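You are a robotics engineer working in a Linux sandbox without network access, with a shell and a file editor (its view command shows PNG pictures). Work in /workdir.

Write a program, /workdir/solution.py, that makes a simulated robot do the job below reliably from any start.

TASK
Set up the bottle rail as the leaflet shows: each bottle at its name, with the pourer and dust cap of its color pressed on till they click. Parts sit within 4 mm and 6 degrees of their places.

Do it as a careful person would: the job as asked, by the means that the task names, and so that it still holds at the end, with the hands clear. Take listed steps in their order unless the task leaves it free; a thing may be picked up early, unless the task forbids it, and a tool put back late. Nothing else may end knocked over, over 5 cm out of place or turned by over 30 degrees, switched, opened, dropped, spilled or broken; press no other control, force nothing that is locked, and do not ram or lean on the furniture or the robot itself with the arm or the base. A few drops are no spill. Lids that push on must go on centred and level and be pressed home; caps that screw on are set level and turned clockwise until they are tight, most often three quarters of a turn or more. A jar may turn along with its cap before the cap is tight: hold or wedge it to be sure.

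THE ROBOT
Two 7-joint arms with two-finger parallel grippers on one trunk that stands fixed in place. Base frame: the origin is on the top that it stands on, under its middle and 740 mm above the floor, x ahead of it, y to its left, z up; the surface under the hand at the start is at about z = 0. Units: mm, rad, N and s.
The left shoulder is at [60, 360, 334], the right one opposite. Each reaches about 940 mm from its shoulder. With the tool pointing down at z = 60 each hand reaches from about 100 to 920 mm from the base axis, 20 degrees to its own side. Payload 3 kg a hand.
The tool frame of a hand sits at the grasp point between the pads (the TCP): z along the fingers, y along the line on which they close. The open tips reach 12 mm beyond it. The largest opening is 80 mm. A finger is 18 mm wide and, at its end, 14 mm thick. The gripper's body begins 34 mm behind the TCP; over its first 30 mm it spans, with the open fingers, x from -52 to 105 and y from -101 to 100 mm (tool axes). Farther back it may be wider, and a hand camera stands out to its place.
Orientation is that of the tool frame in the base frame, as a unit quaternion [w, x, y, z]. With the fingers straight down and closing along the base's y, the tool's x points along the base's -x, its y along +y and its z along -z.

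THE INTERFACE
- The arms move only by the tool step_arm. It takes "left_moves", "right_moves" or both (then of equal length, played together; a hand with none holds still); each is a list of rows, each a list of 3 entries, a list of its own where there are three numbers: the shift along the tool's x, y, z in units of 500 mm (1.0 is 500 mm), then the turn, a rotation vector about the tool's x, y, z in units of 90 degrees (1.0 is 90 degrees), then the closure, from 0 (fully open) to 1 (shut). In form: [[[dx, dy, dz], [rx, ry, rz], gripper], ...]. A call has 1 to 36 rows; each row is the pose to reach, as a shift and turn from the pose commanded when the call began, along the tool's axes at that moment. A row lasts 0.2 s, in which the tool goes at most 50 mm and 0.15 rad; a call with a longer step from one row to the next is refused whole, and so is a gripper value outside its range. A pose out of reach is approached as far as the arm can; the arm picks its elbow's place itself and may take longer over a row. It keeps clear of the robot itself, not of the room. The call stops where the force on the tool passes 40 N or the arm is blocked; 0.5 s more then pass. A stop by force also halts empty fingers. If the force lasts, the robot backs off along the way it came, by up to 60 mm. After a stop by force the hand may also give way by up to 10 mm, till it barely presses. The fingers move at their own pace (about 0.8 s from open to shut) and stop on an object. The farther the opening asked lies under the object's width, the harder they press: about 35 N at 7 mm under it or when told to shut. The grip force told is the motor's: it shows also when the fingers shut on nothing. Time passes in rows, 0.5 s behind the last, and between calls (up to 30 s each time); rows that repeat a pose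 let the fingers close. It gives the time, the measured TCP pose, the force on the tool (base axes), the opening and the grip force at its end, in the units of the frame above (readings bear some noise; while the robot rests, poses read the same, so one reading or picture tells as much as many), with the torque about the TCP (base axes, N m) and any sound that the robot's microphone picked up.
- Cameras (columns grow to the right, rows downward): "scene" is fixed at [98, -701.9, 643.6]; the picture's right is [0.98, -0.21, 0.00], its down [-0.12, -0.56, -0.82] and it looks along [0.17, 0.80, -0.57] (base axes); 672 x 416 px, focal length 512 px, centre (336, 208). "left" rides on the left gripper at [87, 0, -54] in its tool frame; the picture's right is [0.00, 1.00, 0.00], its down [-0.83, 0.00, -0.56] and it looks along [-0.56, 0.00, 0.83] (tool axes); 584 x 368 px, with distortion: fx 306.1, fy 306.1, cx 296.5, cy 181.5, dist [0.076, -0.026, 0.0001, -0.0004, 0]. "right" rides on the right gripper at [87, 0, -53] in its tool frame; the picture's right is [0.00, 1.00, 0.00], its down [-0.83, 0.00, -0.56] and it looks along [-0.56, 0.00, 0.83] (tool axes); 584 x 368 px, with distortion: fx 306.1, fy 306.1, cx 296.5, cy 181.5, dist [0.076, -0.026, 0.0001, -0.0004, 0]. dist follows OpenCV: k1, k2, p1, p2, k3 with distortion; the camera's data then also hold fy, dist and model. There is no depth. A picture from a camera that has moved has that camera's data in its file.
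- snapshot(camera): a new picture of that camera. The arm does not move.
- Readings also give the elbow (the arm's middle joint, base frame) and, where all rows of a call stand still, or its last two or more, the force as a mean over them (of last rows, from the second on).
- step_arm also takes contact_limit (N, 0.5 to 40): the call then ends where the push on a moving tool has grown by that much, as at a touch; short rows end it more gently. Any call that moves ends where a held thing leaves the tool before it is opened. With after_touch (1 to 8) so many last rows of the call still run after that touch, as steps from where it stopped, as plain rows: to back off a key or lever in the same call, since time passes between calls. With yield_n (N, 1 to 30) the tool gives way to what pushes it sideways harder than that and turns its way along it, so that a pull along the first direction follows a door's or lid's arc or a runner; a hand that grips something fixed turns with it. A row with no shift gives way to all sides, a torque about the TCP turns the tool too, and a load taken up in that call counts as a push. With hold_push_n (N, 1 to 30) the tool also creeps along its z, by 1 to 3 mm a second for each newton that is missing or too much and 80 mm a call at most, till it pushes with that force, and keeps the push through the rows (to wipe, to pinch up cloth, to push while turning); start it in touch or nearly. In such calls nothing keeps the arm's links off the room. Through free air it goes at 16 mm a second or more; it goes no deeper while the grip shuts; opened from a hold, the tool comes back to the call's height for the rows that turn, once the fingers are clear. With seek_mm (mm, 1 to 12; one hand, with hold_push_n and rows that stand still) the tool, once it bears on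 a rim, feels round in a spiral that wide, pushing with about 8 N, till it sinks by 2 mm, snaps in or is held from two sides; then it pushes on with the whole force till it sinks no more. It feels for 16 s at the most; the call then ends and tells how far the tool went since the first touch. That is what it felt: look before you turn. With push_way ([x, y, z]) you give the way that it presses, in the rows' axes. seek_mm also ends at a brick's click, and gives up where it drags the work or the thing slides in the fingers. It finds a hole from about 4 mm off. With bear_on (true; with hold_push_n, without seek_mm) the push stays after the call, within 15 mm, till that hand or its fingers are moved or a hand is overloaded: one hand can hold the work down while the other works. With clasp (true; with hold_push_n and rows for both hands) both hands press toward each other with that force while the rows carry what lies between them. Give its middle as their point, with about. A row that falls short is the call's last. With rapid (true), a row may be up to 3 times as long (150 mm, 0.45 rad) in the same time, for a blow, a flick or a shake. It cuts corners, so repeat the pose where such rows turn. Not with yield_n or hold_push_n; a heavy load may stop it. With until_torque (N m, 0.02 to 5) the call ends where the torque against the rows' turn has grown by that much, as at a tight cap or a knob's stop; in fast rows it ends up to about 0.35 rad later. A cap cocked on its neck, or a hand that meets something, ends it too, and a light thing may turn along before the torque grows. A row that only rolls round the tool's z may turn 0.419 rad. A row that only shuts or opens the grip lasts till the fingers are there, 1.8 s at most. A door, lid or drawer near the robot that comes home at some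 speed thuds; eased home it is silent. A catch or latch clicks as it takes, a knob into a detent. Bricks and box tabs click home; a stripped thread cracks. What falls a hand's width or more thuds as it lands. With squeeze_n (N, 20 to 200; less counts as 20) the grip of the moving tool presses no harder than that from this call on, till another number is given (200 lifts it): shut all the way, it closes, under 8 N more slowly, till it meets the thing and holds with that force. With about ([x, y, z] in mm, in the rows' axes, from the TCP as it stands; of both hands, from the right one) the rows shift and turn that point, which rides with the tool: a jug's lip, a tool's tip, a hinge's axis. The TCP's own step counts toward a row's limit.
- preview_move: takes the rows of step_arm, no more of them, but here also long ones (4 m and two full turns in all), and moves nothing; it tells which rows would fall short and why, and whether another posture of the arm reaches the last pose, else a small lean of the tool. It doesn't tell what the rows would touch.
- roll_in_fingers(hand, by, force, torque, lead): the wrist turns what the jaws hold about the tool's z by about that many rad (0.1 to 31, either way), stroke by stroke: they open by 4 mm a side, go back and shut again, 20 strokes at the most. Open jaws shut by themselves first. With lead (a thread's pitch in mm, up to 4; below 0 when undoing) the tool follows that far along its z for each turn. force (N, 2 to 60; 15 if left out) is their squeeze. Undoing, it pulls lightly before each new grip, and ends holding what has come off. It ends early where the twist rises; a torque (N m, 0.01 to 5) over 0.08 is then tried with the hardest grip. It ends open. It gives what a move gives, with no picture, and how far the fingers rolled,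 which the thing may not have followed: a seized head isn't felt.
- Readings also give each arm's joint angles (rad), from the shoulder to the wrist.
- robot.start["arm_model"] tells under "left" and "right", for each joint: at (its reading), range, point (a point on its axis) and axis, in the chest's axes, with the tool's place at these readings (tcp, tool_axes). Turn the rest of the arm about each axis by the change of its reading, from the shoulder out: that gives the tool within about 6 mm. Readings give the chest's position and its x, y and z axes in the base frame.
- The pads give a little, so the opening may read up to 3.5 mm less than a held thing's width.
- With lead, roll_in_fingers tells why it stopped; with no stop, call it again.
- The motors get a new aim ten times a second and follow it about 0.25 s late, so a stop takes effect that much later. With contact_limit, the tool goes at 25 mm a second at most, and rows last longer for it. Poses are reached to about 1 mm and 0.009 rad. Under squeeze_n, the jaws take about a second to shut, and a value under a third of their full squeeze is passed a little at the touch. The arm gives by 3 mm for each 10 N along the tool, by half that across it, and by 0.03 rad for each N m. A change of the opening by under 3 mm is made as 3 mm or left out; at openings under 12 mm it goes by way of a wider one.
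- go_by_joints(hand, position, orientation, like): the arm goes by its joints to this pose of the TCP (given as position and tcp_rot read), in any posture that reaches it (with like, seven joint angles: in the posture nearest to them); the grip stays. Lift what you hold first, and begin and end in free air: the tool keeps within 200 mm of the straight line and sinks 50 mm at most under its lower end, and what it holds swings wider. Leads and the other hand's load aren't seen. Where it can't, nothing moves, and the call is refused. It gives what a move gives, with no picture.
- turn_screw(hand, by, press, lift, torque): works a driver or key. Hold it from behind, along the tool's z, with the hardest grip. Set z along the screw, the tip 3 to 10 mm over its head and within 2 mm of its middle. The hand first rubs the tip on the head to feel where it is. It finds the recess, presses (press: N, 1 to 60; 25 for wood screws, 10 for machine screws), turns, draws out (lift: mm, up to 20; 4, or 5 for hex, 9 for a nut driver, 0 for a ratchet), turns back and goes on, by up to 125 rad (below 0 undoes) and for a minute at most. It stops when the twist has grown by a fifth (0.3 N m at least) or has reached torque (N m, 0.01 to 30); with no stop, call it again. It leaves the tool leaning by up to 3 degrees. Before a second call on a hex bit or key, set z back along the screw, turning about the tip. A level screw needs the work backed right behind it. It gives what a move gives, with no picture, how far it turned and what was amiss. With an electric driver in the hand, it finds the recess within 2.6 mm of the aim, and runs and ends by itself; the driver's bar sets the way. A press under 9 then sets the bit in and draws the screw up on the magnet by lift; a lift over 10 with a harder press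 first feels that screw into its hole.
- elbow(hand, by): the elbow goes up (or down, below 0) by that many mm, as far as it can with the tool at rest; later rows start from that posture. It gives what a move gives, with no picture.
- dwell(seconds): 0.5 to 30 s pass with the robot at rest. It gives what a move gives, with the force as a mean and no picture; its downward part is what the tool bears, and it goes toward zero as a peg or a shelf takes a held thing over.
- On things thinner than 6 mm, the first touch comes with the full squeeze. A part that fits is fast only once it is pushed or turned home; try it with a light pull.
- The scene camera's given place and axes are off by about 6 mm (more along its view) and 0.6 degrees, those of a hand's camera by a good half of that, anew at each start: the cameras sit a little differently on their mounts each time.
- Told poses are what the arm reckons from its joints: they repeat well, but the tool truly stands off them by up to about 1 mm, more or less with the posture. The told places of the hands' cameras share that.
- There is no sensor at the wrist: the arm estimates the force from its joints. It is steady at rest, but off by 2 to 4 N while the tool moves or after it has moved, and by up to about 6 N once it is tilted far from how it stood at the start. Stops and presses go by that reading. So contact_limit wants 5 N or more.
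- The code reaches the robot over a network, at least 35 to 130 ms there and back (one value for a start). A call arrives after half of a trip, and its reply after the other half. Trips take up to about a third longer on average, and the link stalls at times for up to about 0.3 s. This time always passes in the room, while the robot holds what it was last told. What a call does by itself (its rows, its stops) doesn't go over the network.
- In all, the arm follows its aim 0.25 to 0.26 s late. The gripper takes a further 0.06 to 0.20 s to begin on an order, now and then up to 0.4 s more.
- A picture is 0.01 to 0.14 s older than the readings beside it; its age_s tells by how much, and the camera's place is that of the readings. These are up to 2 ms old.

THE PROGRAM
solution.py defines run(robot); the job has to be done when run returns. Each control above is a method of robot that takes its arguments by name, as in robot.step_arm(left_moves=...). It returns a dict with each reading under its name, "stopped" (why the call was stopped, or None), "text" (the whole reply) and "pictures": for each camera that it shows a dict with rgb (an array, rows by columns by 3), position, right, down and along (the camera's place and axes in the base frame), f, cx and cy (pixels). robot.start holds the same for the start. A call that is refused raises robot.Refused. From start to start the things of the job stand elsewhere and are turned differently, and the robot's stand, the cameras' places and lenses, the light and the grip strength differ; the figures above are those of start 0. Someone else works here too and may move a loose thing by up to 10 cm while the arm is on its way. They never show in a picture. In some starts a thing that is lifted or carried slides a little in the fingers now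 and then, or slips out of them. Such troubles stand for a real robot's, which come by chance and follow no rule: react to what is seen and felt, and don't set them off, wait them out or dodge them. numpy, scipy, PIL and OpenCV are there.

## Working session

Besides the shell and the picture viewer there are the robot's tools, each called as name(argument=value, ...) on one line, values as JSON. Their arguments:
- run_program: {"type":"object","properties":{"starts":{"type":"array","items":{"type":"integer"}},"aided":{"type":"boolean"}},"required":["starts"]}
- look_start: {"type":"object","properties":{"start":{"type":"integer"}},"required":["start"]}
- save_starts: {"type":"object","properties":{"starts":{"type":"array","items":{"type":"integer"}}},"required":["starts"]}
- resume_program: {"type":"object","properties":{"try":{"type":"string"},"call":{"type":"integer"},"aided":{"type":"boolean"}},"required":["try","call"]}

Start 0 reads:
time_s: 0.0
left_position: [497.4, 144.3, 316.7]
left_tcp_rot: [0.0, -0.001, 1.0, -0.001]
left_contact_force: [0.0, 0.0, 0.0]
left_wrist_torque: [0.0, 0.0, 0.0]
left_gripper_width: 80.1
left_grasp_force: 0.0
left_joint angles: [0.065, -0.173, 0.38, 2.295, 0.077, 1.007, 0.4]
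left_elbow: [79.0, 328.0, 659.1]
right_position: [488.5, -273.2, 283.4]
right_tcp_rot: [-0.001, 0.0, 1.0, 0.001]
right_contact_force: [0.0, 0.0, 0.0]
right_wrist_torque: [0.0, 0.0, 0.0]
right_gripper_width: 80.1
right_grasp_force: 0.1
right_joint angles: [0.115, -0.271, 0.082, 2.499, 0.031, 0.913, 0.176]
right_elbow: [53.9, -354.1, 661.0]
chest position: [-0.1, -0.1, 334.1]
chest axes: [[1.0, 0.0, 0.0], [0.0, 1.0, 0.0], [0.0, 0.0, 1.0]]
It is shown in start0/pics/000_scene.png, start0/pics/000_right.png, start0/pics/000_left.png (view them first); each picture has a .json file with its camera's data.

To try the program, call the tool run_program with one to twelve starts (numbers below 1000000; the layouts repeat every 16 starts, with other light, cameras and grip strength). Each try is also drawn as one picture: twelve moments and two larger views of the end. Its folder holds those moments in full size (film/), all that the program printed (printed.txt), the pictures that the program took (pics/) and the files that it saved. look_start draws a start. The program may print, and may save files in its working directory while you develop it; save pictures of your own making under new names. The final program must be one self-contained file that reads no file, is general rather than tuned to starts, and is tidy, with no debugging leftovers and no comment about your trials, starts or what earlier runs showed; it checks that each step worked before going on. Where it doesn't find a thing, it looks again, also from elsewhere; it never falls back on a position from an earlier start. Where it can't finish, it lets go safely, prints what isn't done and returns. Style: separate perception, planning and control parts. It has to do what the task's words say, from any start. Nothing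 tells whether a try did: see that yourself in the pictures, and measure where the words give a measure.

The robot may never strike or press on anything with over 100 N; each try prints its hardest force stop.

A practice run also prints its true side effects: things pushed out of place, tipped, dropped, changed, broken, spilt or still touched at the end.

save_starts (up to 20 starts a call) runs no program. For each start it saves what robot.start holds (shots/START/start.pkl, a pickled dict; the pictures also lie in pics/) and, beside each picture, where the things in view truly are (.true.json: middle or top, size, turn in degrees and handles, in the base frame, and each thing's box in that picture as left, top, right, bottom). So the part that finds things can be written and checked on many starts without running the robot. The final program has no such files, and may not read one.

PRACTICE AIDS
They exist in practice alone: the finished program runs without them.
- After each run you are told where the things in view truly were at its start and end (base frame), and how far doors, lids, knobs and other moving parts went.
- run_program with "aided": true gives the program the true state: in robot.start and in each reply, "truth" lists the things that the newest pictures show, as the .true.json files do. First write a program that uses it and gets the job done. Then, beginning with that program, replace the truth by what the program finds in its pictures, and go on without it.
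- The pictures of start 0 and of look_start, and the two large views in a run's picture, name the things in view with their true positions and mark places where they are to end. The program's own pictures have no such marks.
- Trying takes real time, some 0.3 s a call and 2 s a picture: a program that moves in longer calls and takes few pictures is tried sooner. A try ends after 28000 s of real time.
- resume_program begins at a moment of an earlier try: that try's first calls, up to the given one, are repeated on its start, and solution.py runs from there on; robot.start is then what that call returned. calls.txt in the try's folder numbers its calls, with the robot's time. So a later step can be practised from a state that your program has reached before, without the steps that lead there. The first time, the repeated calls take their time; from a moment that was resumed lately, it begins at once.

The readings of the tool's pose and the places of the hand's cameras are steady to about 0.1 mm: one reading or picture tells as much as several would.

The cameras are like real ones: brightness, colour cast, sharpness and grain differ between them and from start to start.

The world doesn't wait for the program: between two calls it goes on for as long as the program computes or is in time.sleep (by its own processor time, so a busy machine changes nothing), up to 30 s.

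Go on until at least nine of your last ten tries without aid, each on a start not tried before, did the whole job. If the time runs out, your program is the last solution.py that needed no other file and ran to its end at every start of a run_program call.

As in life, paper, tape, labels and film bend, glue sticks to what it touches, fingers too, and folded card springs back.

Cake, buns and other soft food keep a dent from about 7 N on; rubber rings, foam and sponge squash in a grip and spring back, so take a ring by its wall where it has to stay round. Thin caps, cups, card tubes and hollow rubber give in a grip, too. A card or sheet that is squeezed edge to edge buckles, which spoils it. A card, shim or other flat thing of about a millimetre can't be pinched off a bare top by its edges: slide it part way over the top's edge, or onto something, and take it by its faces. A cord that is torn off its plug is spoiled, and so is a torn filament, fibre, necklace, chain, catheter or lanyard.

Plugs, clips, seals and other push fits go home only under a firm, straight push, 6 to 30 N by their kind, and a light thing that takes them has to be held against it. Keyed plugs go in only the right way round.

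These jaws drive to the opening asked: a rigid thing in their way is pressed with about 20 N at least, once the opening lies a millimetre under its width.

```bash
cd /workdir; ls -laR . | head -50; nproc; free -g; python3 -c "import cv2, scipy, numpy, PIL; print(cv2.__version__, scipy.__version__, numpy.__version__, PIL.__version__)"
```

```text
.:
total 16
drwxr-xr-x  4 agent agent 4096 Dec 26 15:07 .
drwxr-xr-x 22 root  root  4096 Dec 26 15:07 ..
drwxr-xr-x  2 agent agent 4096 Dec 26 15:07 pics
drwxr-xr-x  3 agent agent 4096 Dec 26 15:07 start0

./pics:
total 8
drwxr-xr-x 2 agent agent 4096 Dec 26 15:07 .
drwxr-xr-x 4 agent agent 4096 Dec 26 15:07 ..

./start0:
total 12
drwxr-xr-x 3 agent agent 4096 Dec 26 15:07 .
drwxr-xr-x 4 agent agent 4096 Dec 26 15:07 ..
drwxr-xr-x 2 agent agent 4096 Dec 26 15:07 pics

./start0/pics:
total 940
drwxr-xr-x 2 agent agent   4096 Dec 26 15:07 .
drwxr-xr-x 3 agent agent   4096 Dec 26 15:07 ..
-rw-r--r-- 1 agent agent    269 Jan  1  1970 000_left.json
-rw-r--r-- 1 agent agent 271272 Jan  1  1970 000_left.png
-rw-r--r-- 1 agent agent    268 Jan  1  1970 000_right.json
-rw-r--r-- 1 agent agent 228621 Jan  1  1970 000_right.png
-rw-r--r-- 1 agent agent    194 Jan  1  1970 000_scene.json
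-rw-r--r-- 1 agent agent 436491 Jan  1  1970 000_scene.png
2
               total        used        free      shared  buff/cache   available
Mem:               3           0           3           0           0           3
Swap:              0           0           0
4.12.0 1.16.1 2.3.5 12.3.0
```

View /workdir/start0/pics/000_scene.png

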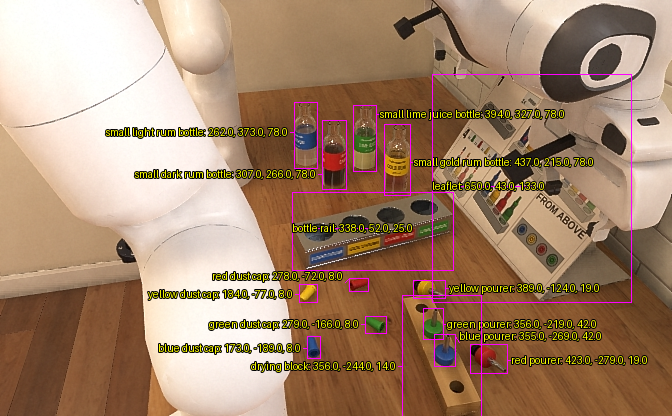

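View /workdir/start0/pics/000_right.png

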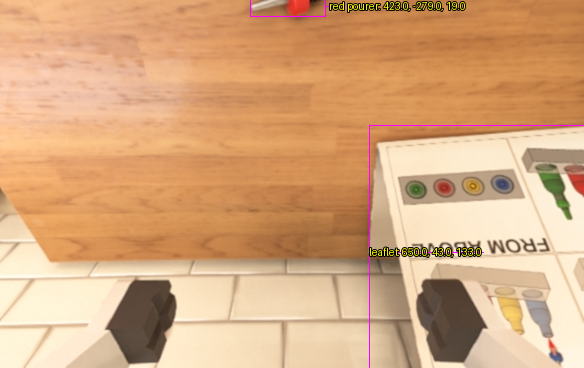

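View /workdir/start0/pics/000_left.png

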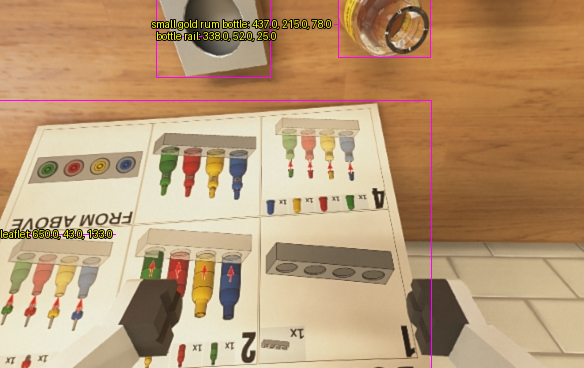

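save_starts(starts=[0,1,2,3,4,5,6,7,8,9,10,11,12,13,14,15])

```text
shots/0: start.pkl, pics/000_scene.true.json, pics/000_right.true.json, pics/000_left.true.json
shots/1: start.pkl, pics/000_scene.true.json, pics/000_right.true.json, pics/000_left.true.json
shots/2: start.pkl, pics/000_scene.true.json, pics/000_right.true.json, pics/000_left.true.json
shots/3: start.pkl, pics/000_scene.true.json, pics/000_right.true.json, pics/000_left.true.json
shots/4: start.pkl, pics/000_scene.true.json, pics/000_right.true.json, pics/000_left.true.json
shots/5: start.pkl, pics/000_scene.true.json, pics/000_right.true.json, pics/000_left.true.json
shots/6: start.pkl, pics/000_scene.true.json, pics/000_right.true.json, pics/000_left.true.json
shots/7: start.pkl, pics/000_scene.true.json, pics/000_right.true.json, pics/000_left.true.json
shots/8: start.pkl, pics/000_scene.true.json, pics/000_right.true.json, pics/000_left.true.json
shots/9: start.pkl, pics/000_scene.true.json, pics/000_right.true.json, pics/000_left.true.json
shots/10: start.pkl, pics/000_scene.true.json, pics/000_right.true.json, pics/000_left.true.json
shots/11: start.pkl, pics/000_scene.true.json, pics/000_right.true.json, pics/000_left.true.json
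shots/12: start.pkl, pics/000_scene.true.json, pics/000_right.true.json, pics/000_left.true.json
shots/13: start.pkl, pics/000_scene.true.json, pics/000_right.true.json, pics/000_left.true.json
shots/14: start.pkl, pics/000_scene.true.json, pics/000_right.true.json, pics/000_left.true.json
shots/15: start.pkl, pics/000_scene.true.json, pics/000_right.true.json, pics/000_left.true.json
```

```bash
cd /workdir; cat start0/pics/*.json; echo; ls shots shots/0 shots/0/pics; cat shots/0/pics/*scene.true.json
```

```text
{"position": [411.6, 143.1, 369.9], "right": [-0.0016, 1.0, -0.0021], "down": [0.8264, 0.0025, 0.563], "along": [0.563, -0.0009, -0.8264], "f": 306.1, "cx": 296.5, "cy": 181.5, "fy": 306.1, "dist": [0.076, -0.026, 0.0001, -0.0004, 0], "model": "radial", "age_s": 0.109}{"position": [400.3, -272.5, 337.1], "right": [0.0004, 1.0, 0.002], "down": [0.8278, -0.0014, 0.5611], "along": [0.5611, 0.0014, -0.8278], "f": 306.1, "cx": 296.5, "cy": 181.5, "fy": 306.1, "dist": [0.076, -0.026, 0.0001, -0.0004, 0], "model": "radial", "age_s": 0.11}{"position": [98.0, -701.9, 643.6], "right": [0.9774, -0.2112, 0.0], "down": [-0.1212, -0.561, -0.8189], "along": [0.1729, 0.8004, -0.5739], "f": 512.3, "cx": 336.0, "cy": 208.0, "age_s": 0.129}
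shots:
0
1
10
11
12
13
14
15
2
3
4
5
6
7
8
9

shots/0:
pics
start.pkl

shots/0/pics:
000_left.json
000_left.png
000_left.true.json
000_right.json
000_right.png
000_right.true.json
000_scene.json
000_scene.png
000_scene.true.json
{"time_s": 0.0, "things": [{"name": "bottle rail", "centre": [338.0, 52.0, 25.0], "size": [304.0, 84.0, 50.0], "yaw": 9.0, "tilt": 0, "foot_top_z": [0.0, 50.0], "box": [292, 192, 453, 270]}, {"name": "small light rum bottle", "centre": [262.0, 373.0, 78.0], "size": [52.0, 52.0, 155.0], "yaw": -64.0, "tilt": 0, "foot_top_z": [0.0, 155.0], "box": [294, 102, 317, 168]}, {"name": "small gold rum bottle", "centre": [437.0, 215.0, 78.0], "size": [52.0, 52.0, 155.0], "yaw": 160.0, "tilt": 0, "foot_top_z": [0.0, 155.0], "box": [384, 124, 410, 195]}, {"name": "small dark rum bottle", "centre": [307.0, 266.0, 78.0], "size": [52.0, 52.0, 155.0], "yaw": 65.0, "tilt": 0, "foot_top_z": [0.0, 155.0], "box": [322, 120, 346, 189]}, {"name": "small lime juice bottle", "centre": [394.0, 327.0, 78.0], "size": [52.0, 52.0, 155.0], "yaw": 7.0, "tilt": 0, "foot_top_z": [0.0, 155.0], "box": [353, 105, 376, 171]}, {"name": "blue pourer", "centre": [355.0, -269.0, 42.0], "size": [30.0, 30.0, 69.0], "yaw": -92.0, "tilt": 0, "foot_top_z": [7.0, 76.0], "box": [434, 334, 455, 366]}, {"name": "blue dust cap", "centre": [173.0, -189.0, 8.0], "size": [18.0, 18.0, 31.0], "yaw": 90.0, "tilt": 94, "foot_top_z": [-2.0, 19.0], "box": [307, 336, 320, 358]}, {"name": "yellow pourer", "centre": [389.0, -124.0, 19.0], "size": [30.0, 30.0, 69.0], "yaw": 55.0, "tilt": 70, "foot_top_z": [-12.0, 50.0], "box": [413, 280, 445, 298]}, {"name": "yellow dust cap", "centre": [184.0, -77.0, 8.0], "size": [18.0, 18.0, 31.0], "yaw": -135.0, "tilt": 94, "foot_top_z": [-2.0, 19.0], "box": [299, 284, 317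, 302]}, {"name": "red pourer", "centre": [423.0, -279.0, 19.0], "size": [30.0, 30.0, 69.0], "yaw": 128.0, "tilt": 70, "foot_top_z": [-9.0, 46.0], "box": [470, 344, 507, 373]}, {"name": "red dust cap", "centre": [278.0, -72.0, 8.0], "size": [18.0, 18.0, 31.0], "yaw": 14.0, "tilt": 94, "foot_top_z": [-2.0, 19.0], "box": [349, 278, 368, 291]}, {"name": "green pourer", "centre": [356.0, -219.0, 42.0], "size": [30.0, 30.0, 69.0], "yaw": -92.0, "tilt": 0, "foot_top_z": [7.0, 76.0], "box": [423, 308, 443, 339]}, {"name": "green dust cap", "centre": [279.0, -166.0, 8.0], "size": [18.0, 18.0, 31.0], "yaw": 125.0, "tilt": 94, "foot_top_z": [-2.0, 19.0], "box": [365, 316, 386, 333]}, {"name": "leaflet", "centre": [650.0, 43.0, 133.0], "size": [420.0, 193.0, 265.0], "yaw": -85.0, "tilt": 0, "foot_top_z": [0.0, 265.0], "box": [432, 74, 631, 302]}, {"name": "drying block", "centre": [356.0, -244.0, 14.0], "size": [204.0, 48.0, 28.0], "yaw": -92.0, "tilt": 0, "foot_top_z": [0.0, 28.0], "box": [402, 295, 481, 416]}]}
```

```bash
cd /workdir; mkdir -p tmp; cat > tmp/a.py <<'E'
import cv2, numpy as np, pickle, json
ims=[cv2.imread(f'shots/{i}/pics/000_scene.png') for i in range(16)]
for k in range(4):
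    s=ims[4*k:4*k+4]
    cv2.imwrite(f'tmp/scene{k}.png', np.vstack([np.hstack(s[:2]),np.hstack(s[2:])]))
im=cv2.imread('shots/0/pics/000_left.png'); im=cv2.rotate(im,cv2.ROTATE_180); cv2.imwrite('tmp/l0.png',cv2.resize(im,None,fx=2.5,fy=2.5,interpolation=cv2.INTER_CUBIC))
s=pickle.load(open('shots/0/start.pkl','rb'))
for k,v in s.items():
    if k!='pictures': print(k,repr(v)[:2500])
print({k:{a:(b if a!='rgb' else b.shape) for a,b in v.items()} for k,v in s['pictures'].items()})
E
python3 tmp/a.py
```

```text
stopped None
text 'time_s: 0.0\nleft_position: [497.4, 144.3, 316.7]\nleft_tcp_rot: [0.0, -0.001, 1.0, -0.001]\nleft_contact_force: [0.0, 0.0, 0.0]\nleft_wrist_torque: [0.0, 0.0, 0.0]\nleft_gripper_width: 80.1\nleft_grasp_force: 0.0\nleft_joint angles: [0.065, -0.173, 0.38, 2.295, 0.077, 1.007, 0.4]\nleft_elbow: [79.0, 328.0, 659.1]\nright_position: [488.5, -273.2, 283.4]\nright_tcp_rot: [-0.001, 0.0, 1.0, 0.001]\nright_contact_force: [0.0, 0.0, 0.0]\nright_wrist_torque: [0.0, 0.0, 0.0]\nright_gripper_width: 80.1\nright_grasp_force: 0.1\nright_joint angles: [0.115, -0.271, 0.082, 2.499, 0.031, 0.913, 0.176]\nright_elbow: [53.9, -354.1, 661.0]\nchest position: [-0.1, -0.1, 334.1]\nchest axes: [[1.0, 0.0, 0.0], [0.0, 1.0, 0.0], [0.0, 0.0, 1.0]]'
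time_s 0.0
left_position [497.4, 144.3, 316.7]
left_tcp_rot [0.0, -0.001, 1.0, -0.001]
left_contact_force [0.0, 0.0, 0.0]
left_wrist_torque [0.0, 0.0, 0.0]
left_gripper_width 80.1
left_grasp_force 0.0
left_joint angles [0.065, -0.173, 0.38, 2.295, 0.077, 1.007, 0.4]
left_elbow [79.0, 328.0, 659.1]
right_position [488.5, -273.2, 283.4]
right_tcp_rot [-0.001, 0.0, 1.0, 0.001]
right_contact_force [0.0, 0.0, 0.0]
right_wrist_torque [0.0, 0.0, 0.0]
right_gripper_width 80.1
right_grasp_force 0.1
right_joint angles [0.115, -0.271, 0.082, 2.499, 0.031, 0.913, 0.176]
right_elbow [53.9, -354.1, 661.0]
chest position [-0.1, -0.1, 334.1]
chest axes [[1.0, 0.0, 0.0], [0.0, 1.0, 0.0], [0.0, 0.0, 1.0]]
arm_model {'left': {'at': [0.0644, -0.17331, 0.38083, 2.29493, 0.07732, 1.00758, 0.39985], 'range': [[-2.86234, 2.86234], [-1.72788, 1.72788], [-2.86234, 2.86234], [0.10472, 3.03687], [-2.86234, 2.86234], [-0.57596, 3.12414], [-3.64774, 2.07694]], 'point': [[60.0, 360.0, 0.0], [60.0, 360.0, 0.0], [5.6, 363.5, 311.3], [79.0, 328.0, 324.5], [416.3, 178.8, 189.5], [416.3, 178.8, 189.5], [497.4, 144.4, 82.7]], 'axis': [[0.0, 0.0, -1.0], [0.0644, 0.9979, 0.0], [0.172, -0.0111, -0.985], [0.4251, 0.9029, 0.0641], [-0.7796, 0.3293, 0.5328], [0.3883, 0.9215, -0.0014], [-0.0007, 0.0018, 1.0]], 'slides': [False, False, False, False, False, False, False], 'tcp': [497.5, 144.3, -17.3], 'tool_axes': [[-1.0, -0.0011, -0.0007], [-0.0011, 1.0, -0.0018], [0.0007, -0.0018, -1.0]]}, 'right': {'at': [0.11589, -0.27105, 0.08151, 2.50001, 0.03072, 0.91263, 0.17645], 'range': [[-2.86234, 2.86234], [-1.72788, 1.72788], [-2.86234, 2.86234], [0.10472, 3.03687], [-2.86234, 2.86234], [-0.57596, 3.12414], [-3.64774, 2.07694]], 'point': [[60.0, -360.0, 0.0], [60.0, -360.0, 0.0], [-24.0, -369.8, 304.5], [53.9, -353.9,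 326.5], [402.0, -289.2, 156.6], [402.0, -289.2, 156.6], [488.6, -273.6, 49.5]], 'axis': [[0.0, 0.0, 1.0], [-0.1156, 0.9933, 0.0], [-0.2659, -0.0309, 0.9635], [-0.1931, 0.9809, -0.0218], [0.7782, 0.1396, -0.6123], [-0.1747, 0.9846, 0.0025], [-0.0011, 0.0024, -1.0]], 'slides': [False, False, False, False, False, False, False], 'tcp': [488.4, -273.3, -50.5], 'tool_axes': [[-1.0, 0.0009, 0.0011], [0.0009, 1.0, 0.0024], [-0.0011, 0.0024, -1.0]]}}
{'scene': {'position': array([  98. , -701.9,  643.6]), 'right': array([ 0.9774, -0.2112,  0.    ]), 'down': array([-0.1212, -0.561 , -0.8189]), 'along': array([ 0.1729,  0.8004, -0.5739]), 'f': 512.3, 'cx': 336.0, 'cy': 208.0, 'age_s': 0.129, 'rgb': (416, 672, 3)}, 'right': {'position': array([ 400.3, -272.5,  337.1]), 'right': array([4.e-04, 1.e+00, 2.e-03]), 'down': array([ 0.8278, -0.0014,  0.5611]), 'along': array([ 0.5611,  0.0014, -0.8278]), 'f': 306.1, 'cx': 296.5, 'cy': 181.5, 'fy': 306.1, 'dist': array([ 0.076 , -0.026 ,  0.0001, -0.0004,  0.    ]), 'model': 'radial', 'age_s': 0.11, 'rgb': (368, 584, 3)}, 'left': {'position': array([411.6, 143.1, 369.9]), 'right': array([-0.0016,  1.    , -0.0021]), 'down': array([0.8264, 0.0025, 0.563 ]), 'along': array([ 0.563 , -0.0009, -0.8264]), 'f': 306.1, 'cx': 296.5, 'cy': 181.5, 'fy': 306.1, 'dist': array([ 0.076 , -0.026 ,  0.0001, -0.0004,  0.    ]), 'model': 'radial', 'age_s': 0.109, 'rgb': (368, 584, 3)}}
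```

View /workdir/tmp/l0.png

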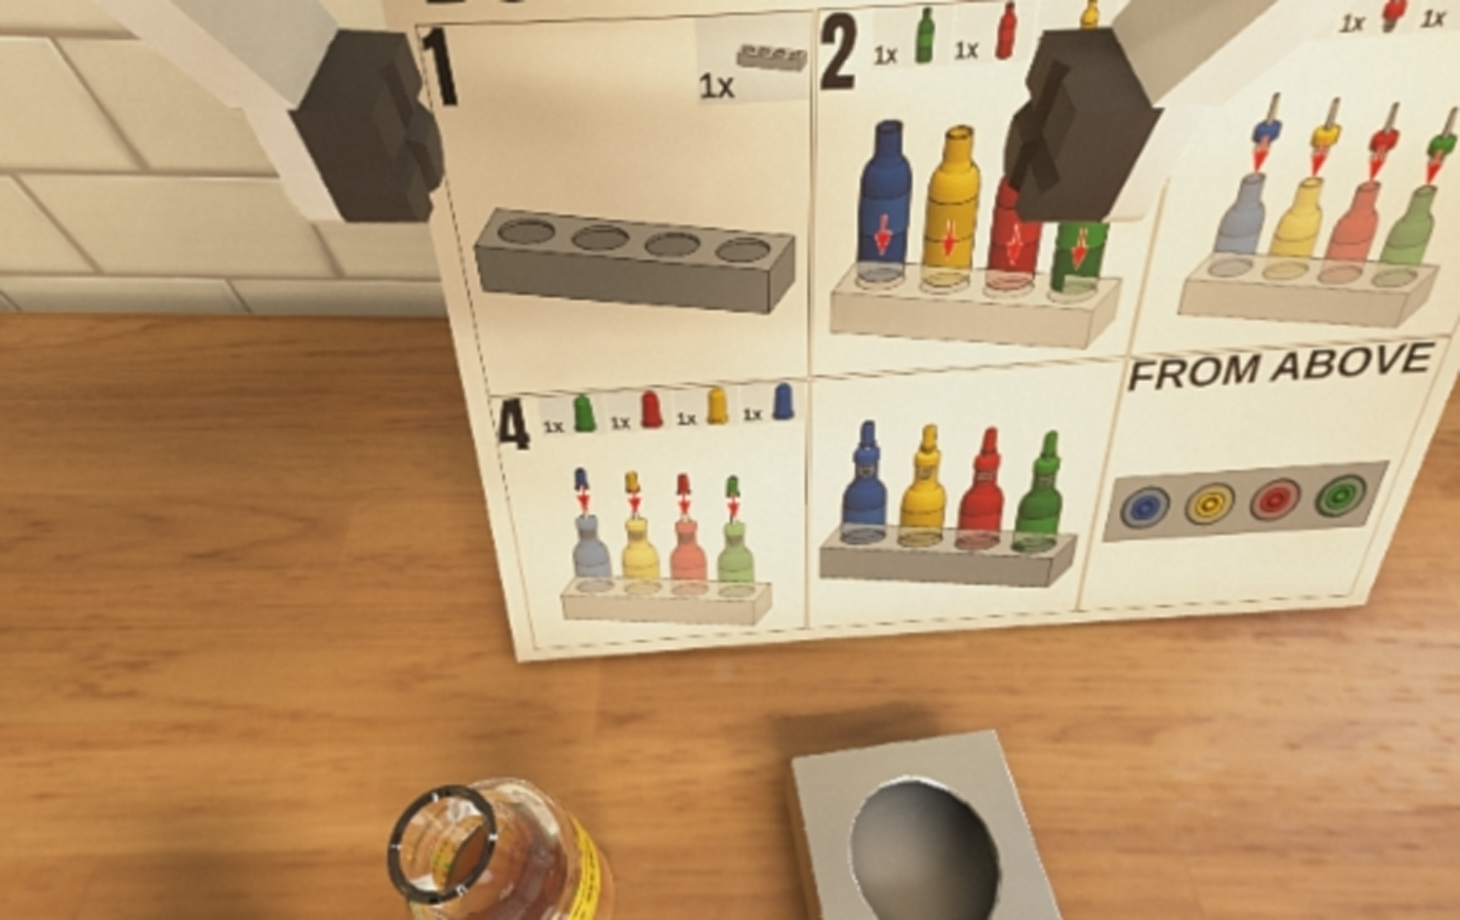

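View /workdir/tmp/scene0.png

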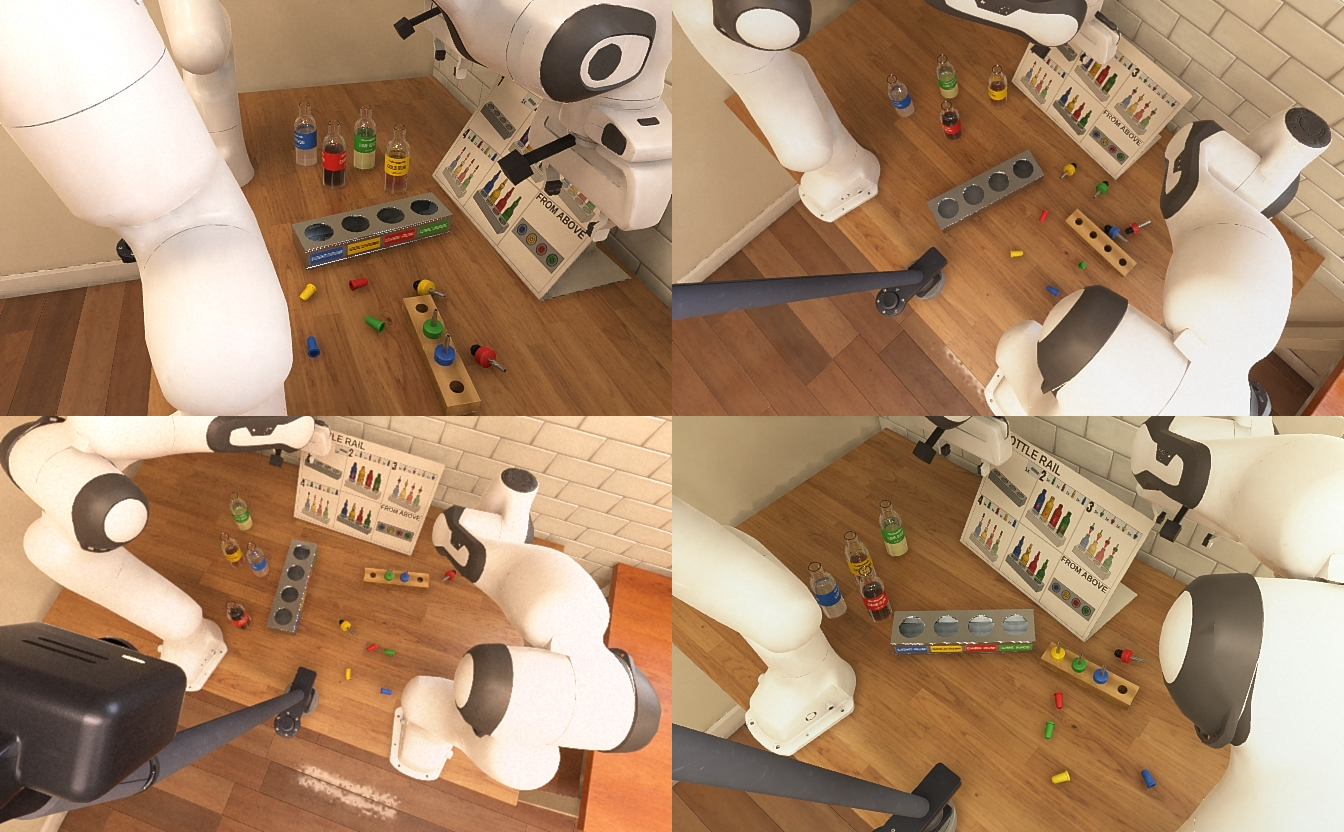

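View /workdir/tmp/scene1.png

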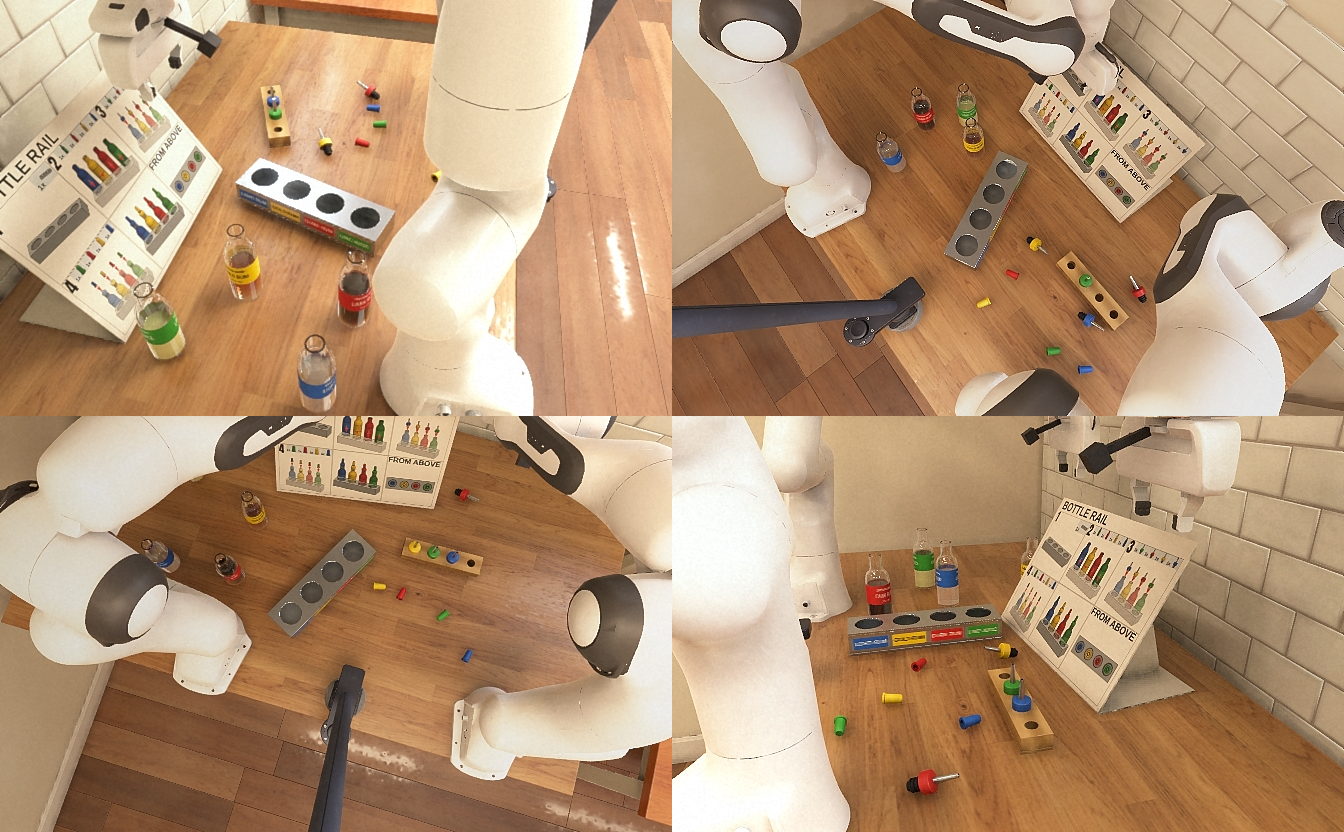

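View /workdir/tmp/scene2.png

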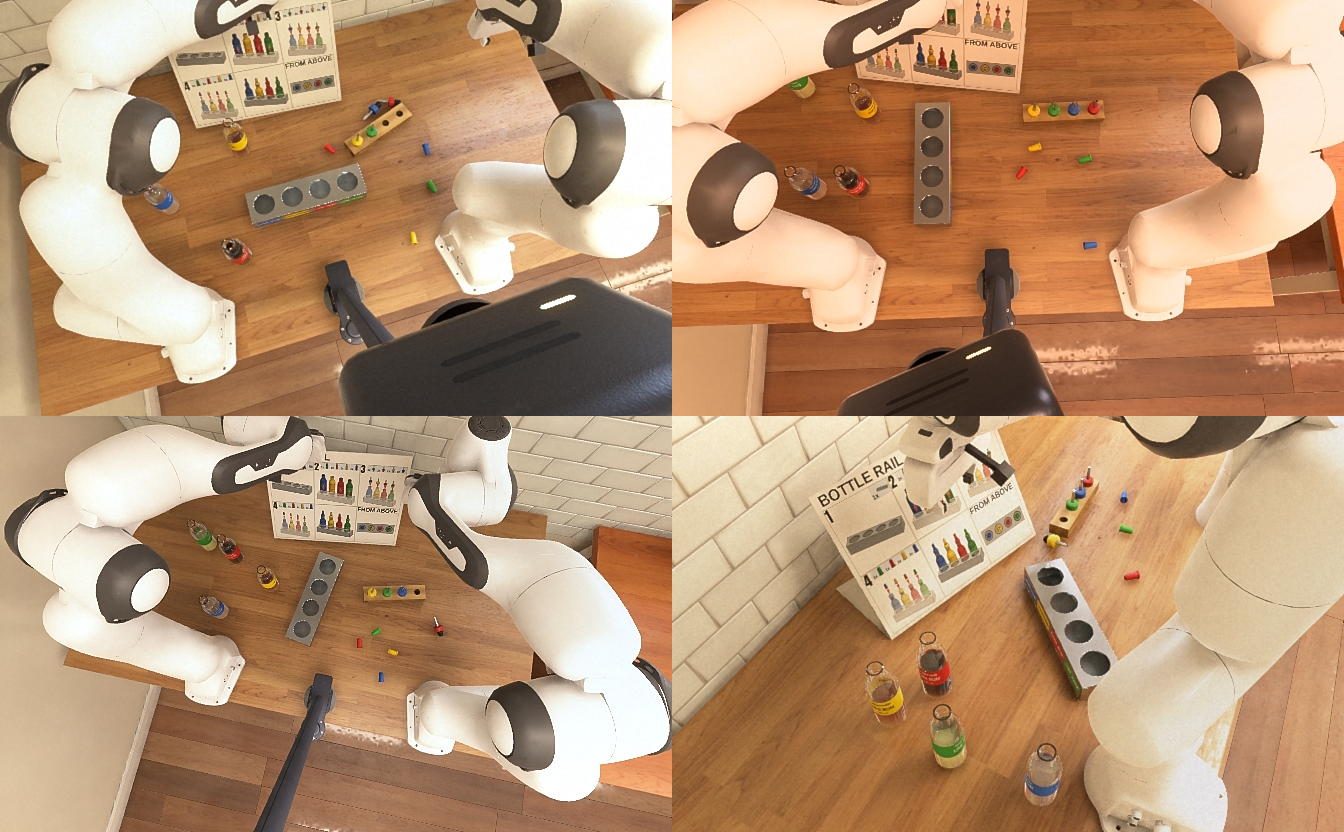

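View /workdir/tmp/scene3.png

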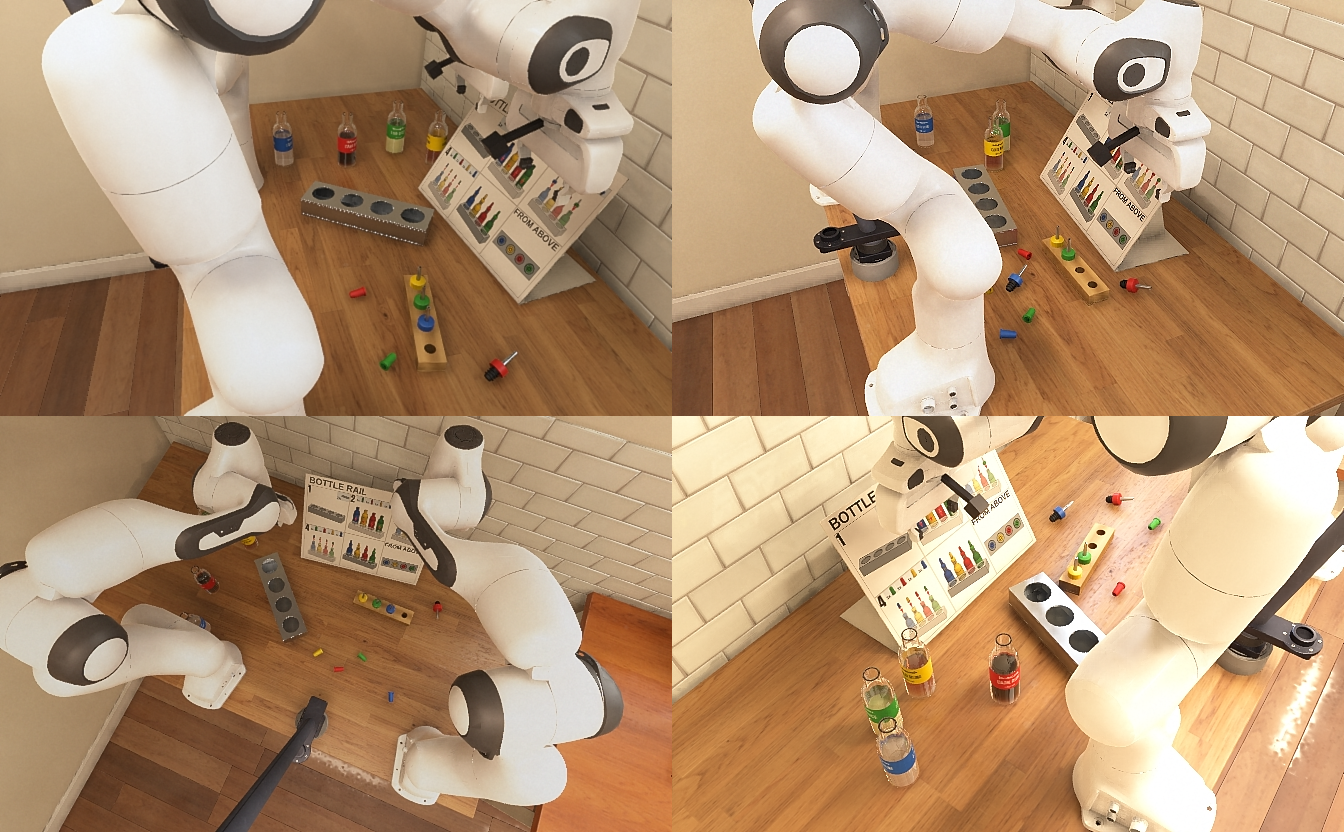

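```bash
cd /workdir; cat > tmp/b.py <<'E'
import json,pickle,numpy as np
for i in range(16):
    T={}
    for c in ('scene','left','right'):
        for t in json.load(open(f'shots/{i}/pics/000_{c}.true.json'))['things']:
            T[t['name']]=t
    s=pickle.load(open(f'shots/{i}/start.pkl','rb'))
    print('==',i,len(T),'cam',s['pictures']['scene']['position'],s['pictures']['scene']['f'],'L',s['left_position'],'R',s['right_position'],s['chest position'], s['arm_model']['left']['point'][0], s['arm_model']['right']['point'][0])
    print('  '+'; '.join(f"{n.replace('small ','').replace(' bottle','').replace('dust ','')} {[int(v) for v in t['centre']]} y{int(t['yaw'])} t{t['tilt']}" for n,t in sorted(T.items(),key=lambda a:a[0].split()[-1])))
E
python3 tmp/b.py
```

```text
== 0 15 cam [  98.  -701.9  643.6] 512.3 L [497.4, 144.3, 316.7] R [488.5, -273.2, 283.4] [-0.1, -0.1, 334.1] [60.0, 360.0, 0.0] [60.0, -360.0, 0.0]
  drying block [356, -244, 14] y-92 t0; light rum [262, 373, 78] y-64 t0; gold rum [437, 215, 78] y160 t0; dark rum [307, 266, 78] y65 t0; lime juice [394, 327, 78] y7 t0; blue cap [173, -189, 8] y90 t94; yellow cap [184, -77, 8] y-135 t94; red cap [278, -72, 8] y14 t94; green cap [279, -166, 8] y125 t94; leaflet [650, 43, 133] y-85 t0; blue pourer [355, -269, 42] y-92 t0; yellow pourer [389, -124, 19] y55 t70; red pourer [423, -279, 19] y128 t70; green pourer [356, -219, 42] y-92 t0; bottle rail [338, 52, 25] y9 t0
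== 1 15 cam [  59.9 -221.6 1057.5] 410.7 L [561.7, 85.3, 332.2] R [550.1, -335.6, 268.4] [-0.2, -0.1, 333.9] [60.0, 360.0, 0.0] [60.0, -360.0, 0.0]
  drying block [385, -250, 14] y-90 t0; light rum [287, 403, 78] y100 t0; gold rum [495, 236, 78] y-108 t0; dark rum [333, 251, 78] y-84 t0; lime juice [417, 358, 78] y-13 t0; blue cap [211, -247, 8] y104 t94; yellow cap [214, -117, 8] y-39 t94; red cap [335, -98, 8] y-161 t94; green cap [311, -258, 16] y-95 t0; leaflet [656, 40, 133] y-92 t0; blue pourer [432, -265, 19] y65 t70; yellow pourer [472, -58, 19] y2 t70; red pourer [487, -293, 19] y132 t70; green pourer [494, -157, 19] y-20 t70; bottle rail [274, 55, 25] y164 t0
== 2 15 cam [ -94.1 -137.2 1109.6] 374.7 L [560.8, 214.6, 319.6] R [469.2, -297.9, 253.9] [0.2, -0.1, 333.9] [60.0, 360.0, 0.0] [60.0, -360.0, 0.0]
  drying block [457, -148, 14] y-76 t0; light rum [343, 276, 78] y-118 t0; gold rum [346, 362, 78] y-77 t0; dark rum [158, 256, 78] y-9 t0; lime juice [484, 396, 78] y121 t0; blue cap [104, -226, 8] y-83 t94; yellow cap [115, -104, 8] y17 t94; red cap [215, -145, 8] y138 t94; green cap [220, -198, 8] y101 t94; leaflet [661, 38, 133] y-91 t0; blue pourer [463, -172, 42] y-76 t0; yellow pourer [248, -54, 19] y83 t70; red pourer [523, -304, 19] y-53 t70; green pourer [451, -124, 42] y-76 t0; bottle rail [317, 149, 25] y7 t0
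== 3 15 cam [ -70.8 -220.5  918.6] 489.4 L [481.5, 297.1, 344.6] R [610.4, -98.4, 305.8] [-0.0, 0.0, 334.2] [60.0, 360.0, 0.0] [60.0, -360.0, 0.0]
  drying block [416, -70, 14] y-84 t0; light rum [210, 485, 78] y52 t0; gold rum [314, 492, 78] y158 t0; dark rum [266, 395, 78] y155 t0; lime juice [431, 504, 78] y161 t0; blue cap [303, -273, 8] y57 t94; yellow cap [204, -143, 8] y144 t94; red cap [332, -53, 8] y-140 t94; green cap [267, -74, 8] y-157 t94; leaflet [612, 176, 133] y-99 t0; blue pourer [418, -95, 42] y-84 t0; yellow pourer [408, 4, 42] y-84 t0; red pourer [505, -119, 19] y68 t70; green pourer [413, -45, 42] y-84 t0; bottle rail [334, 199, 25] y-51 t0
== 4 15 cam [108.2 750.3 758.5] 527.0 L [544.8, 103.3, 300.5] R [413.8, -376.9, 357.1] [-0.0, -0.0, 334.0] [60.0, 360.0, 0.0] [60.0, -360.0, 0.0]
  drying block [485, -207, 14] y-66 t0; light rum [213, 424, 78] y83 t0; gold rum [381, 268, 78] y-7 t0; dark rum [191, 275, 78] y51 t0; lime juice [464, 400, 78] y144 t0; blue cap [267, -294, 8] y1 t94; yellow cap [89, -93, 8] y-125 t94; red cap [266, -159, 8] y173 t94; green cap [241, -235, 8] y12 t94; leaflet [631, 203, 133] y-89 t0; blue pourer [495, -230, 42] y-66 t0; yellow pourer [347, -133, 19] y99 t70; red pourer [292, -353, 19] y-177 t70; green pourer [475, -184, 42] y-66 t0; bottle rail [316, 69, 25] y164 t0
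== 5 15 cam [ 124.5 -240.5 1066.8] 426.9 L [579.3, 109.8, 319.6] R [546.4, -381.8, 281.1] [-0.2, -0.1, 334.1] [60.0, 360.0, 0.0] [60.0, -360.0, 0.0]
  drying block [385, -250, 14] y-90 t0; light rum [207, 328, 78] y69 t0; gold rum [396, 226, 78] y-23 t0; dark rum [343, 378, 78] y157 t0; lime juice [440, 315, 78] y166 t0; blue cap [254, -375, 8] y-35 t94; yellow cap [163, -110, 8] y167 t94; red cap [261, -99, 8] y114 t94; green cap [224, -299, 8] y-33 t94; leaflet [661, 37, 133] y-91 t0; blue pourer [334, -305, 19] y79 t70; yellow pourer [354, -86, 19] y72 t70; red pourer [473, -318, 19] y-72 t70; green pourer [385, -225, 42] y-90 t0; bottle rail [315, 67, 25] y26 t0
== 6 15 cam [   7.    31.3 1160.9] 455.9 L [513.3, 258.7, 353.6] R [631.6, -197.4, 261.3] [-0.0, 0.1, 334.1] [60.0, 360.0, 0.0] [60.0, -360.0, 0.0]
  drying block [415, -138, 14] y-89 t0; light rum [202, 533, 78] y-82 t0; gold rum [376, 350, 78] y-30 t0; dark rum [218, 363, 78] y-67 t0; lime juice [456, 553, 78] y45 t0; blue cap [188, -267, 8] y-15 t94; yellow cap [296, -5, 8] y-76 t94; red cap [295, -66, 8] y-11 t94; green cap [268, -181, 8] y144 t94; leaflet [600, 137, 133] y-80 t0; blue pourer [416, -163, 42] y-89 t0; yellow pourer [413, -63, 42] y-89 t0; red pourer [595, -160, 19] y47 t70; green pourer [414, -113, 42] y-89 t0; bottle rail [256, 135, 25] y-28 t0
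== 7 15 cam [ 182.1 -870.8  461.3] 514.2 L [614.2, 188.8, 326.0] R [534.6, -303.8, 331.1] [0.1, 0.1, 334.0] [60.0, 360.0, 0.0] [60.0, -360.0, 0.0]
  drying block [385, -200, 14] y-90 t0; light rum [357, 304, 78] y-89 t0; gold rum [564, 287, 78] y-40 t0; dark rum [195, 232, 78] y-146 t0; lime juice [319, 448, 78] y-90 t0; blue cap [308, -213, 8] y20 t94; yellow cap [197, -117, 8] y-10 t94; red cap [254, -7, 8] y53 t94; green cap [116, -178, 8] y-92 t94; leaflet [578, -18, 133] y-83 t0; blue pourer [385, -225, 42] y-90 t0; yellow pourer [407, -11, 19] y6 t70; red pourer [234, -346, 19] y-176 t70; green pourer [385, -175, 42] y-90 t0; bottle rail [280, 112, 25] y0 t0
== 8 14 cam [ -74.4   44.6 1060. ] 414.2 L [646.9, 37.1, 278.0] R [421.2, -496.7, 296.1] [0.0, 0.2, 334.0] [60.0, 360.0, 0.0] [60.0, -360.0, 0.0]
  drying block [410, -226, 14] y-70 t0; light rum [361, 373, 78] y17 t0; gold rum [468, 155, 78] y23 t0; dark rum [173, 220, 78] y162 t0; blue cap [318, -338, 8] y174 t94; yellow cap [92, -217, 8] y-13 t94; red cap [395, -82, 8] y-146 t94; green cap [210, -314, 8] y-165 t94; leaflet [647, 45, 133] y-94 t0; blue pourer [473, -228, 14] y30 t92; yellow pourer [385, -156, 42] y-70 t0; red pourer [487, -284, 14] y-9 t92; green pourer [402, -203, 42] y-70 t0; bottle rail [276, 18, 25] y-90 t0
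== 9 15 cam [ -73.3  -12.2 1146.8] 483.1 L [514.0, 148.2, 314.2] R [614.6, -257.9, 357.4] [-0.1, -0.1, 333.9] [60.0, 360.0, 0.0] [60.0, -360.0, 0.0]
  drying block [426, -176, 14] y-89 t0; light rum [248, 439, 78] y-10 t0; gold rum [438, 310, 78] y-13 t0; dark rum [246, 333, 78] y-52 t0; lime juice [517, 482, 78] y-100 t0; blue cap [88, -224, 8] y-86 t94; yellow cap [338, -101, 8] y104 t94; red cap [273, -65, 8] y140 t94; green cap [303, -224, 8] y104 t94; leaflet [611, 127, 133] y-98 t0; blue pourer [427, -201, 42] y-89 t0; yellow pourer [425, -101, 42] y-89 t0; red pourer [428, -251, 42] y-89 t0; green pourer [426, -151, 42] y-89 t0; bottle rail [297, 150, 25] y0 t0
== 10 15 cam [  56.8  -48.2 1089.1] 334.1 L [594.0, 202.0, 307.1] R [513.6, -202.5, 331.0] [0.1, 0.1, 334.0] [60.0, 360.0, 0.0] [60.0, -360.0, 0.0]
  drying block [384, -166, 14] y-76 t0; light rum [209, 387, 78] y-45 t0; gold rum [334, 245, 78] y25 t0; dark rum [404, 386, 78] y102 t0; lime juice [433, 489, 78] y33 t0; blue cap [105, -176, 8] y11 t94; yellow cap [191, -197, 8] y79 t94; red cap [200, -86, 8] y15 t94; green cap [245, -132, 8] y136 t94; leaflet [624, 79, 133] y-82 t0; blue pourer [390, -190, 42] y-76 t0; yellow pourer [366, -93, 42] y-76 t0; red pourer [304, -325, 19] y-120 t70; green pourer [378, -142, 42] y-76 t0; bottle rail [309, 84, 25] y171 t0
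== 11 14 cam [101.6 707.7 790.5] 495.2 L [499.2, 135.0, 264.1] R [492.2, -243.1, 256.9] [0.1, 0.0, 334.1] [60.0, 360.0, 0.0] [60.0, -360.0, 0.0]
  drying block [397, -222, 14] y-89 t0; light rum [179, 441, 78] y123 t0; gold rum [467, 440, 78] y-160 t0; dark rum [427, 355, 78] y8 t0; lime juice [337, 455, 78] y-78 t0; blue cap [304, -318, 8] y-74 t94; red cap [201, -68, 8] y42 t94; green cap [259, -204, 8] y-172 t94; leaflet [594, 79, 133] y-107 t0; blue pourer [397, -247, 42] y-89 t0; yellow pourer [385, -79, 19] y-43 t70; red pourer [398, -297, 42] y-89 t0; green pourer [397, -197, 42] y-89 t0; bottle rail [264, 128, 25] y135 t0
== 12 13 cam [  76.5 -709.4  707.8] 470.5 L [566.7, 123.5, 300.0] R [511.1, -215.4, 323.9] [-0.1, 0.1, 333.9] [60.0, 360.0, 0.0] [60.0, -360.0, 0.0]
  drying block [367, -194, 14] y-103 t0; light rum [199, 433, 78] y-117 t0; gold rum [615, 342, 78] y64 t0; dark rum [370, 389, 78] y-154 t0; lime juice [526, 429, 78] y-1 t0; red cap [268, -98, 8] y-174 t94; green cap [280, -261, 8] y37 t94; leaflet [641, 26, 133] y-83 t0; blue pourer [362, -218, 42] y-103 t0; yellow pourer [384, -121, 42] y-103 t0; red pourer [460, -319, 19] y-136 t70; green pourer [373, -169, 42] y-103 t0; bottle rail [352, 130, 25] y144 t0
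== 13 14 cam [ -121.2 -1007.5   826.4] 571.5 L [574.3, 110.3, 315.3] R [401.0, -365.6, 338.3] [0.0, 0.1, 334.0] [60.0, 360.0, 0.0] [60.0, -360.0, 0.0]
  drying block [391, -188, 14] y-88 t0; light rum [264, 510, 78] y149 t0; gold rum [403, 300, 78] y-170 t0; lime juice [463, 393, 78] y-66 t0; blue cap [187, -304, 8] y-25 t94; yellow cap [200, -162, 8] y78 t94; red cap [316, -94, 8] y114 t94; green cap [247, -272, 8] y42 t94; leaflet [581, -17, 133] y-93 t0; blue pourer [264, -173, 19] y-124 t70; yellow pourer [388, -113, 42] y-88 t0; red pourer [480, -293, 19] y119 t70; green pourer [390, -163, 42] y-88 t0; bottle rail [293, 103, 25] y-96 t0
== 14 15 cam [  43.1  -66.3 1130.3] 341.1 L [457.6, 322.4, 306.8] R [584.7, -90.8, 339.9] [0.1, -0.1, 334.2] [60.0, 360.0, 0.0] [60.0, -360.0, 0.0]
  drying block [436, -73, 14] y-90 t0; light rum [137, 464, 78] y35 t0; gold rum [483, 454, 78] y-74 t0; dark rum [282, 507, 78] y-119 t0; lime juice [487, 601, 78] y-13 t0; blue cap [168, -202, 8] y-161 t94; yellow cap [210, 72, 8] y145 t94; red cap [186, -13, 8] y-65 t94; green cap [252, -71, 8] y-109 t94; leaflet [629, 71, 133] y-82 t0; blue pourer [436, -98, 42] y-90 t0; yellow pourer [436, 2, 42] y-90 t0; red pourer [499, -246, 19] y-12 t70; green pourer [436, -48, 42] y-90 t0; bottle rail [336, 262, 25] y-136 t0
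== 15 13 cam [-44.6 783.2 870.8] 571.5 L [499.5, 255.7, 261.6] R [610.2, -240.8, 327.0] [-0.1, 0.2, 334.0] [60.0, 360.0, 0.0] [60.0, -360.0, 0.0]
  drying block [364, -52, 14] y-81 t0; light rum [348, 552, 78] y-19 t0; gold rum [437, 409, 78] y-170 t0; dark rum [306, 329, 78] y-122 t0; lime juice [431, 502, 78] y-18 t0; red cap [265, -10, 8] y92 t94; green cap [300, -242, 8] y85 t94; leaflet [590, 167, 133] y-90 t0; blue pourer [494, -150, 19] y97 t70; yellow pourer [352, 22, 42] y-81 t0; red pourer [404, -269, 19] y-15 t70; green pourer [360, -27, 42] y-81 t0; bottle rail [272, 166, 25] y-21 t0
```

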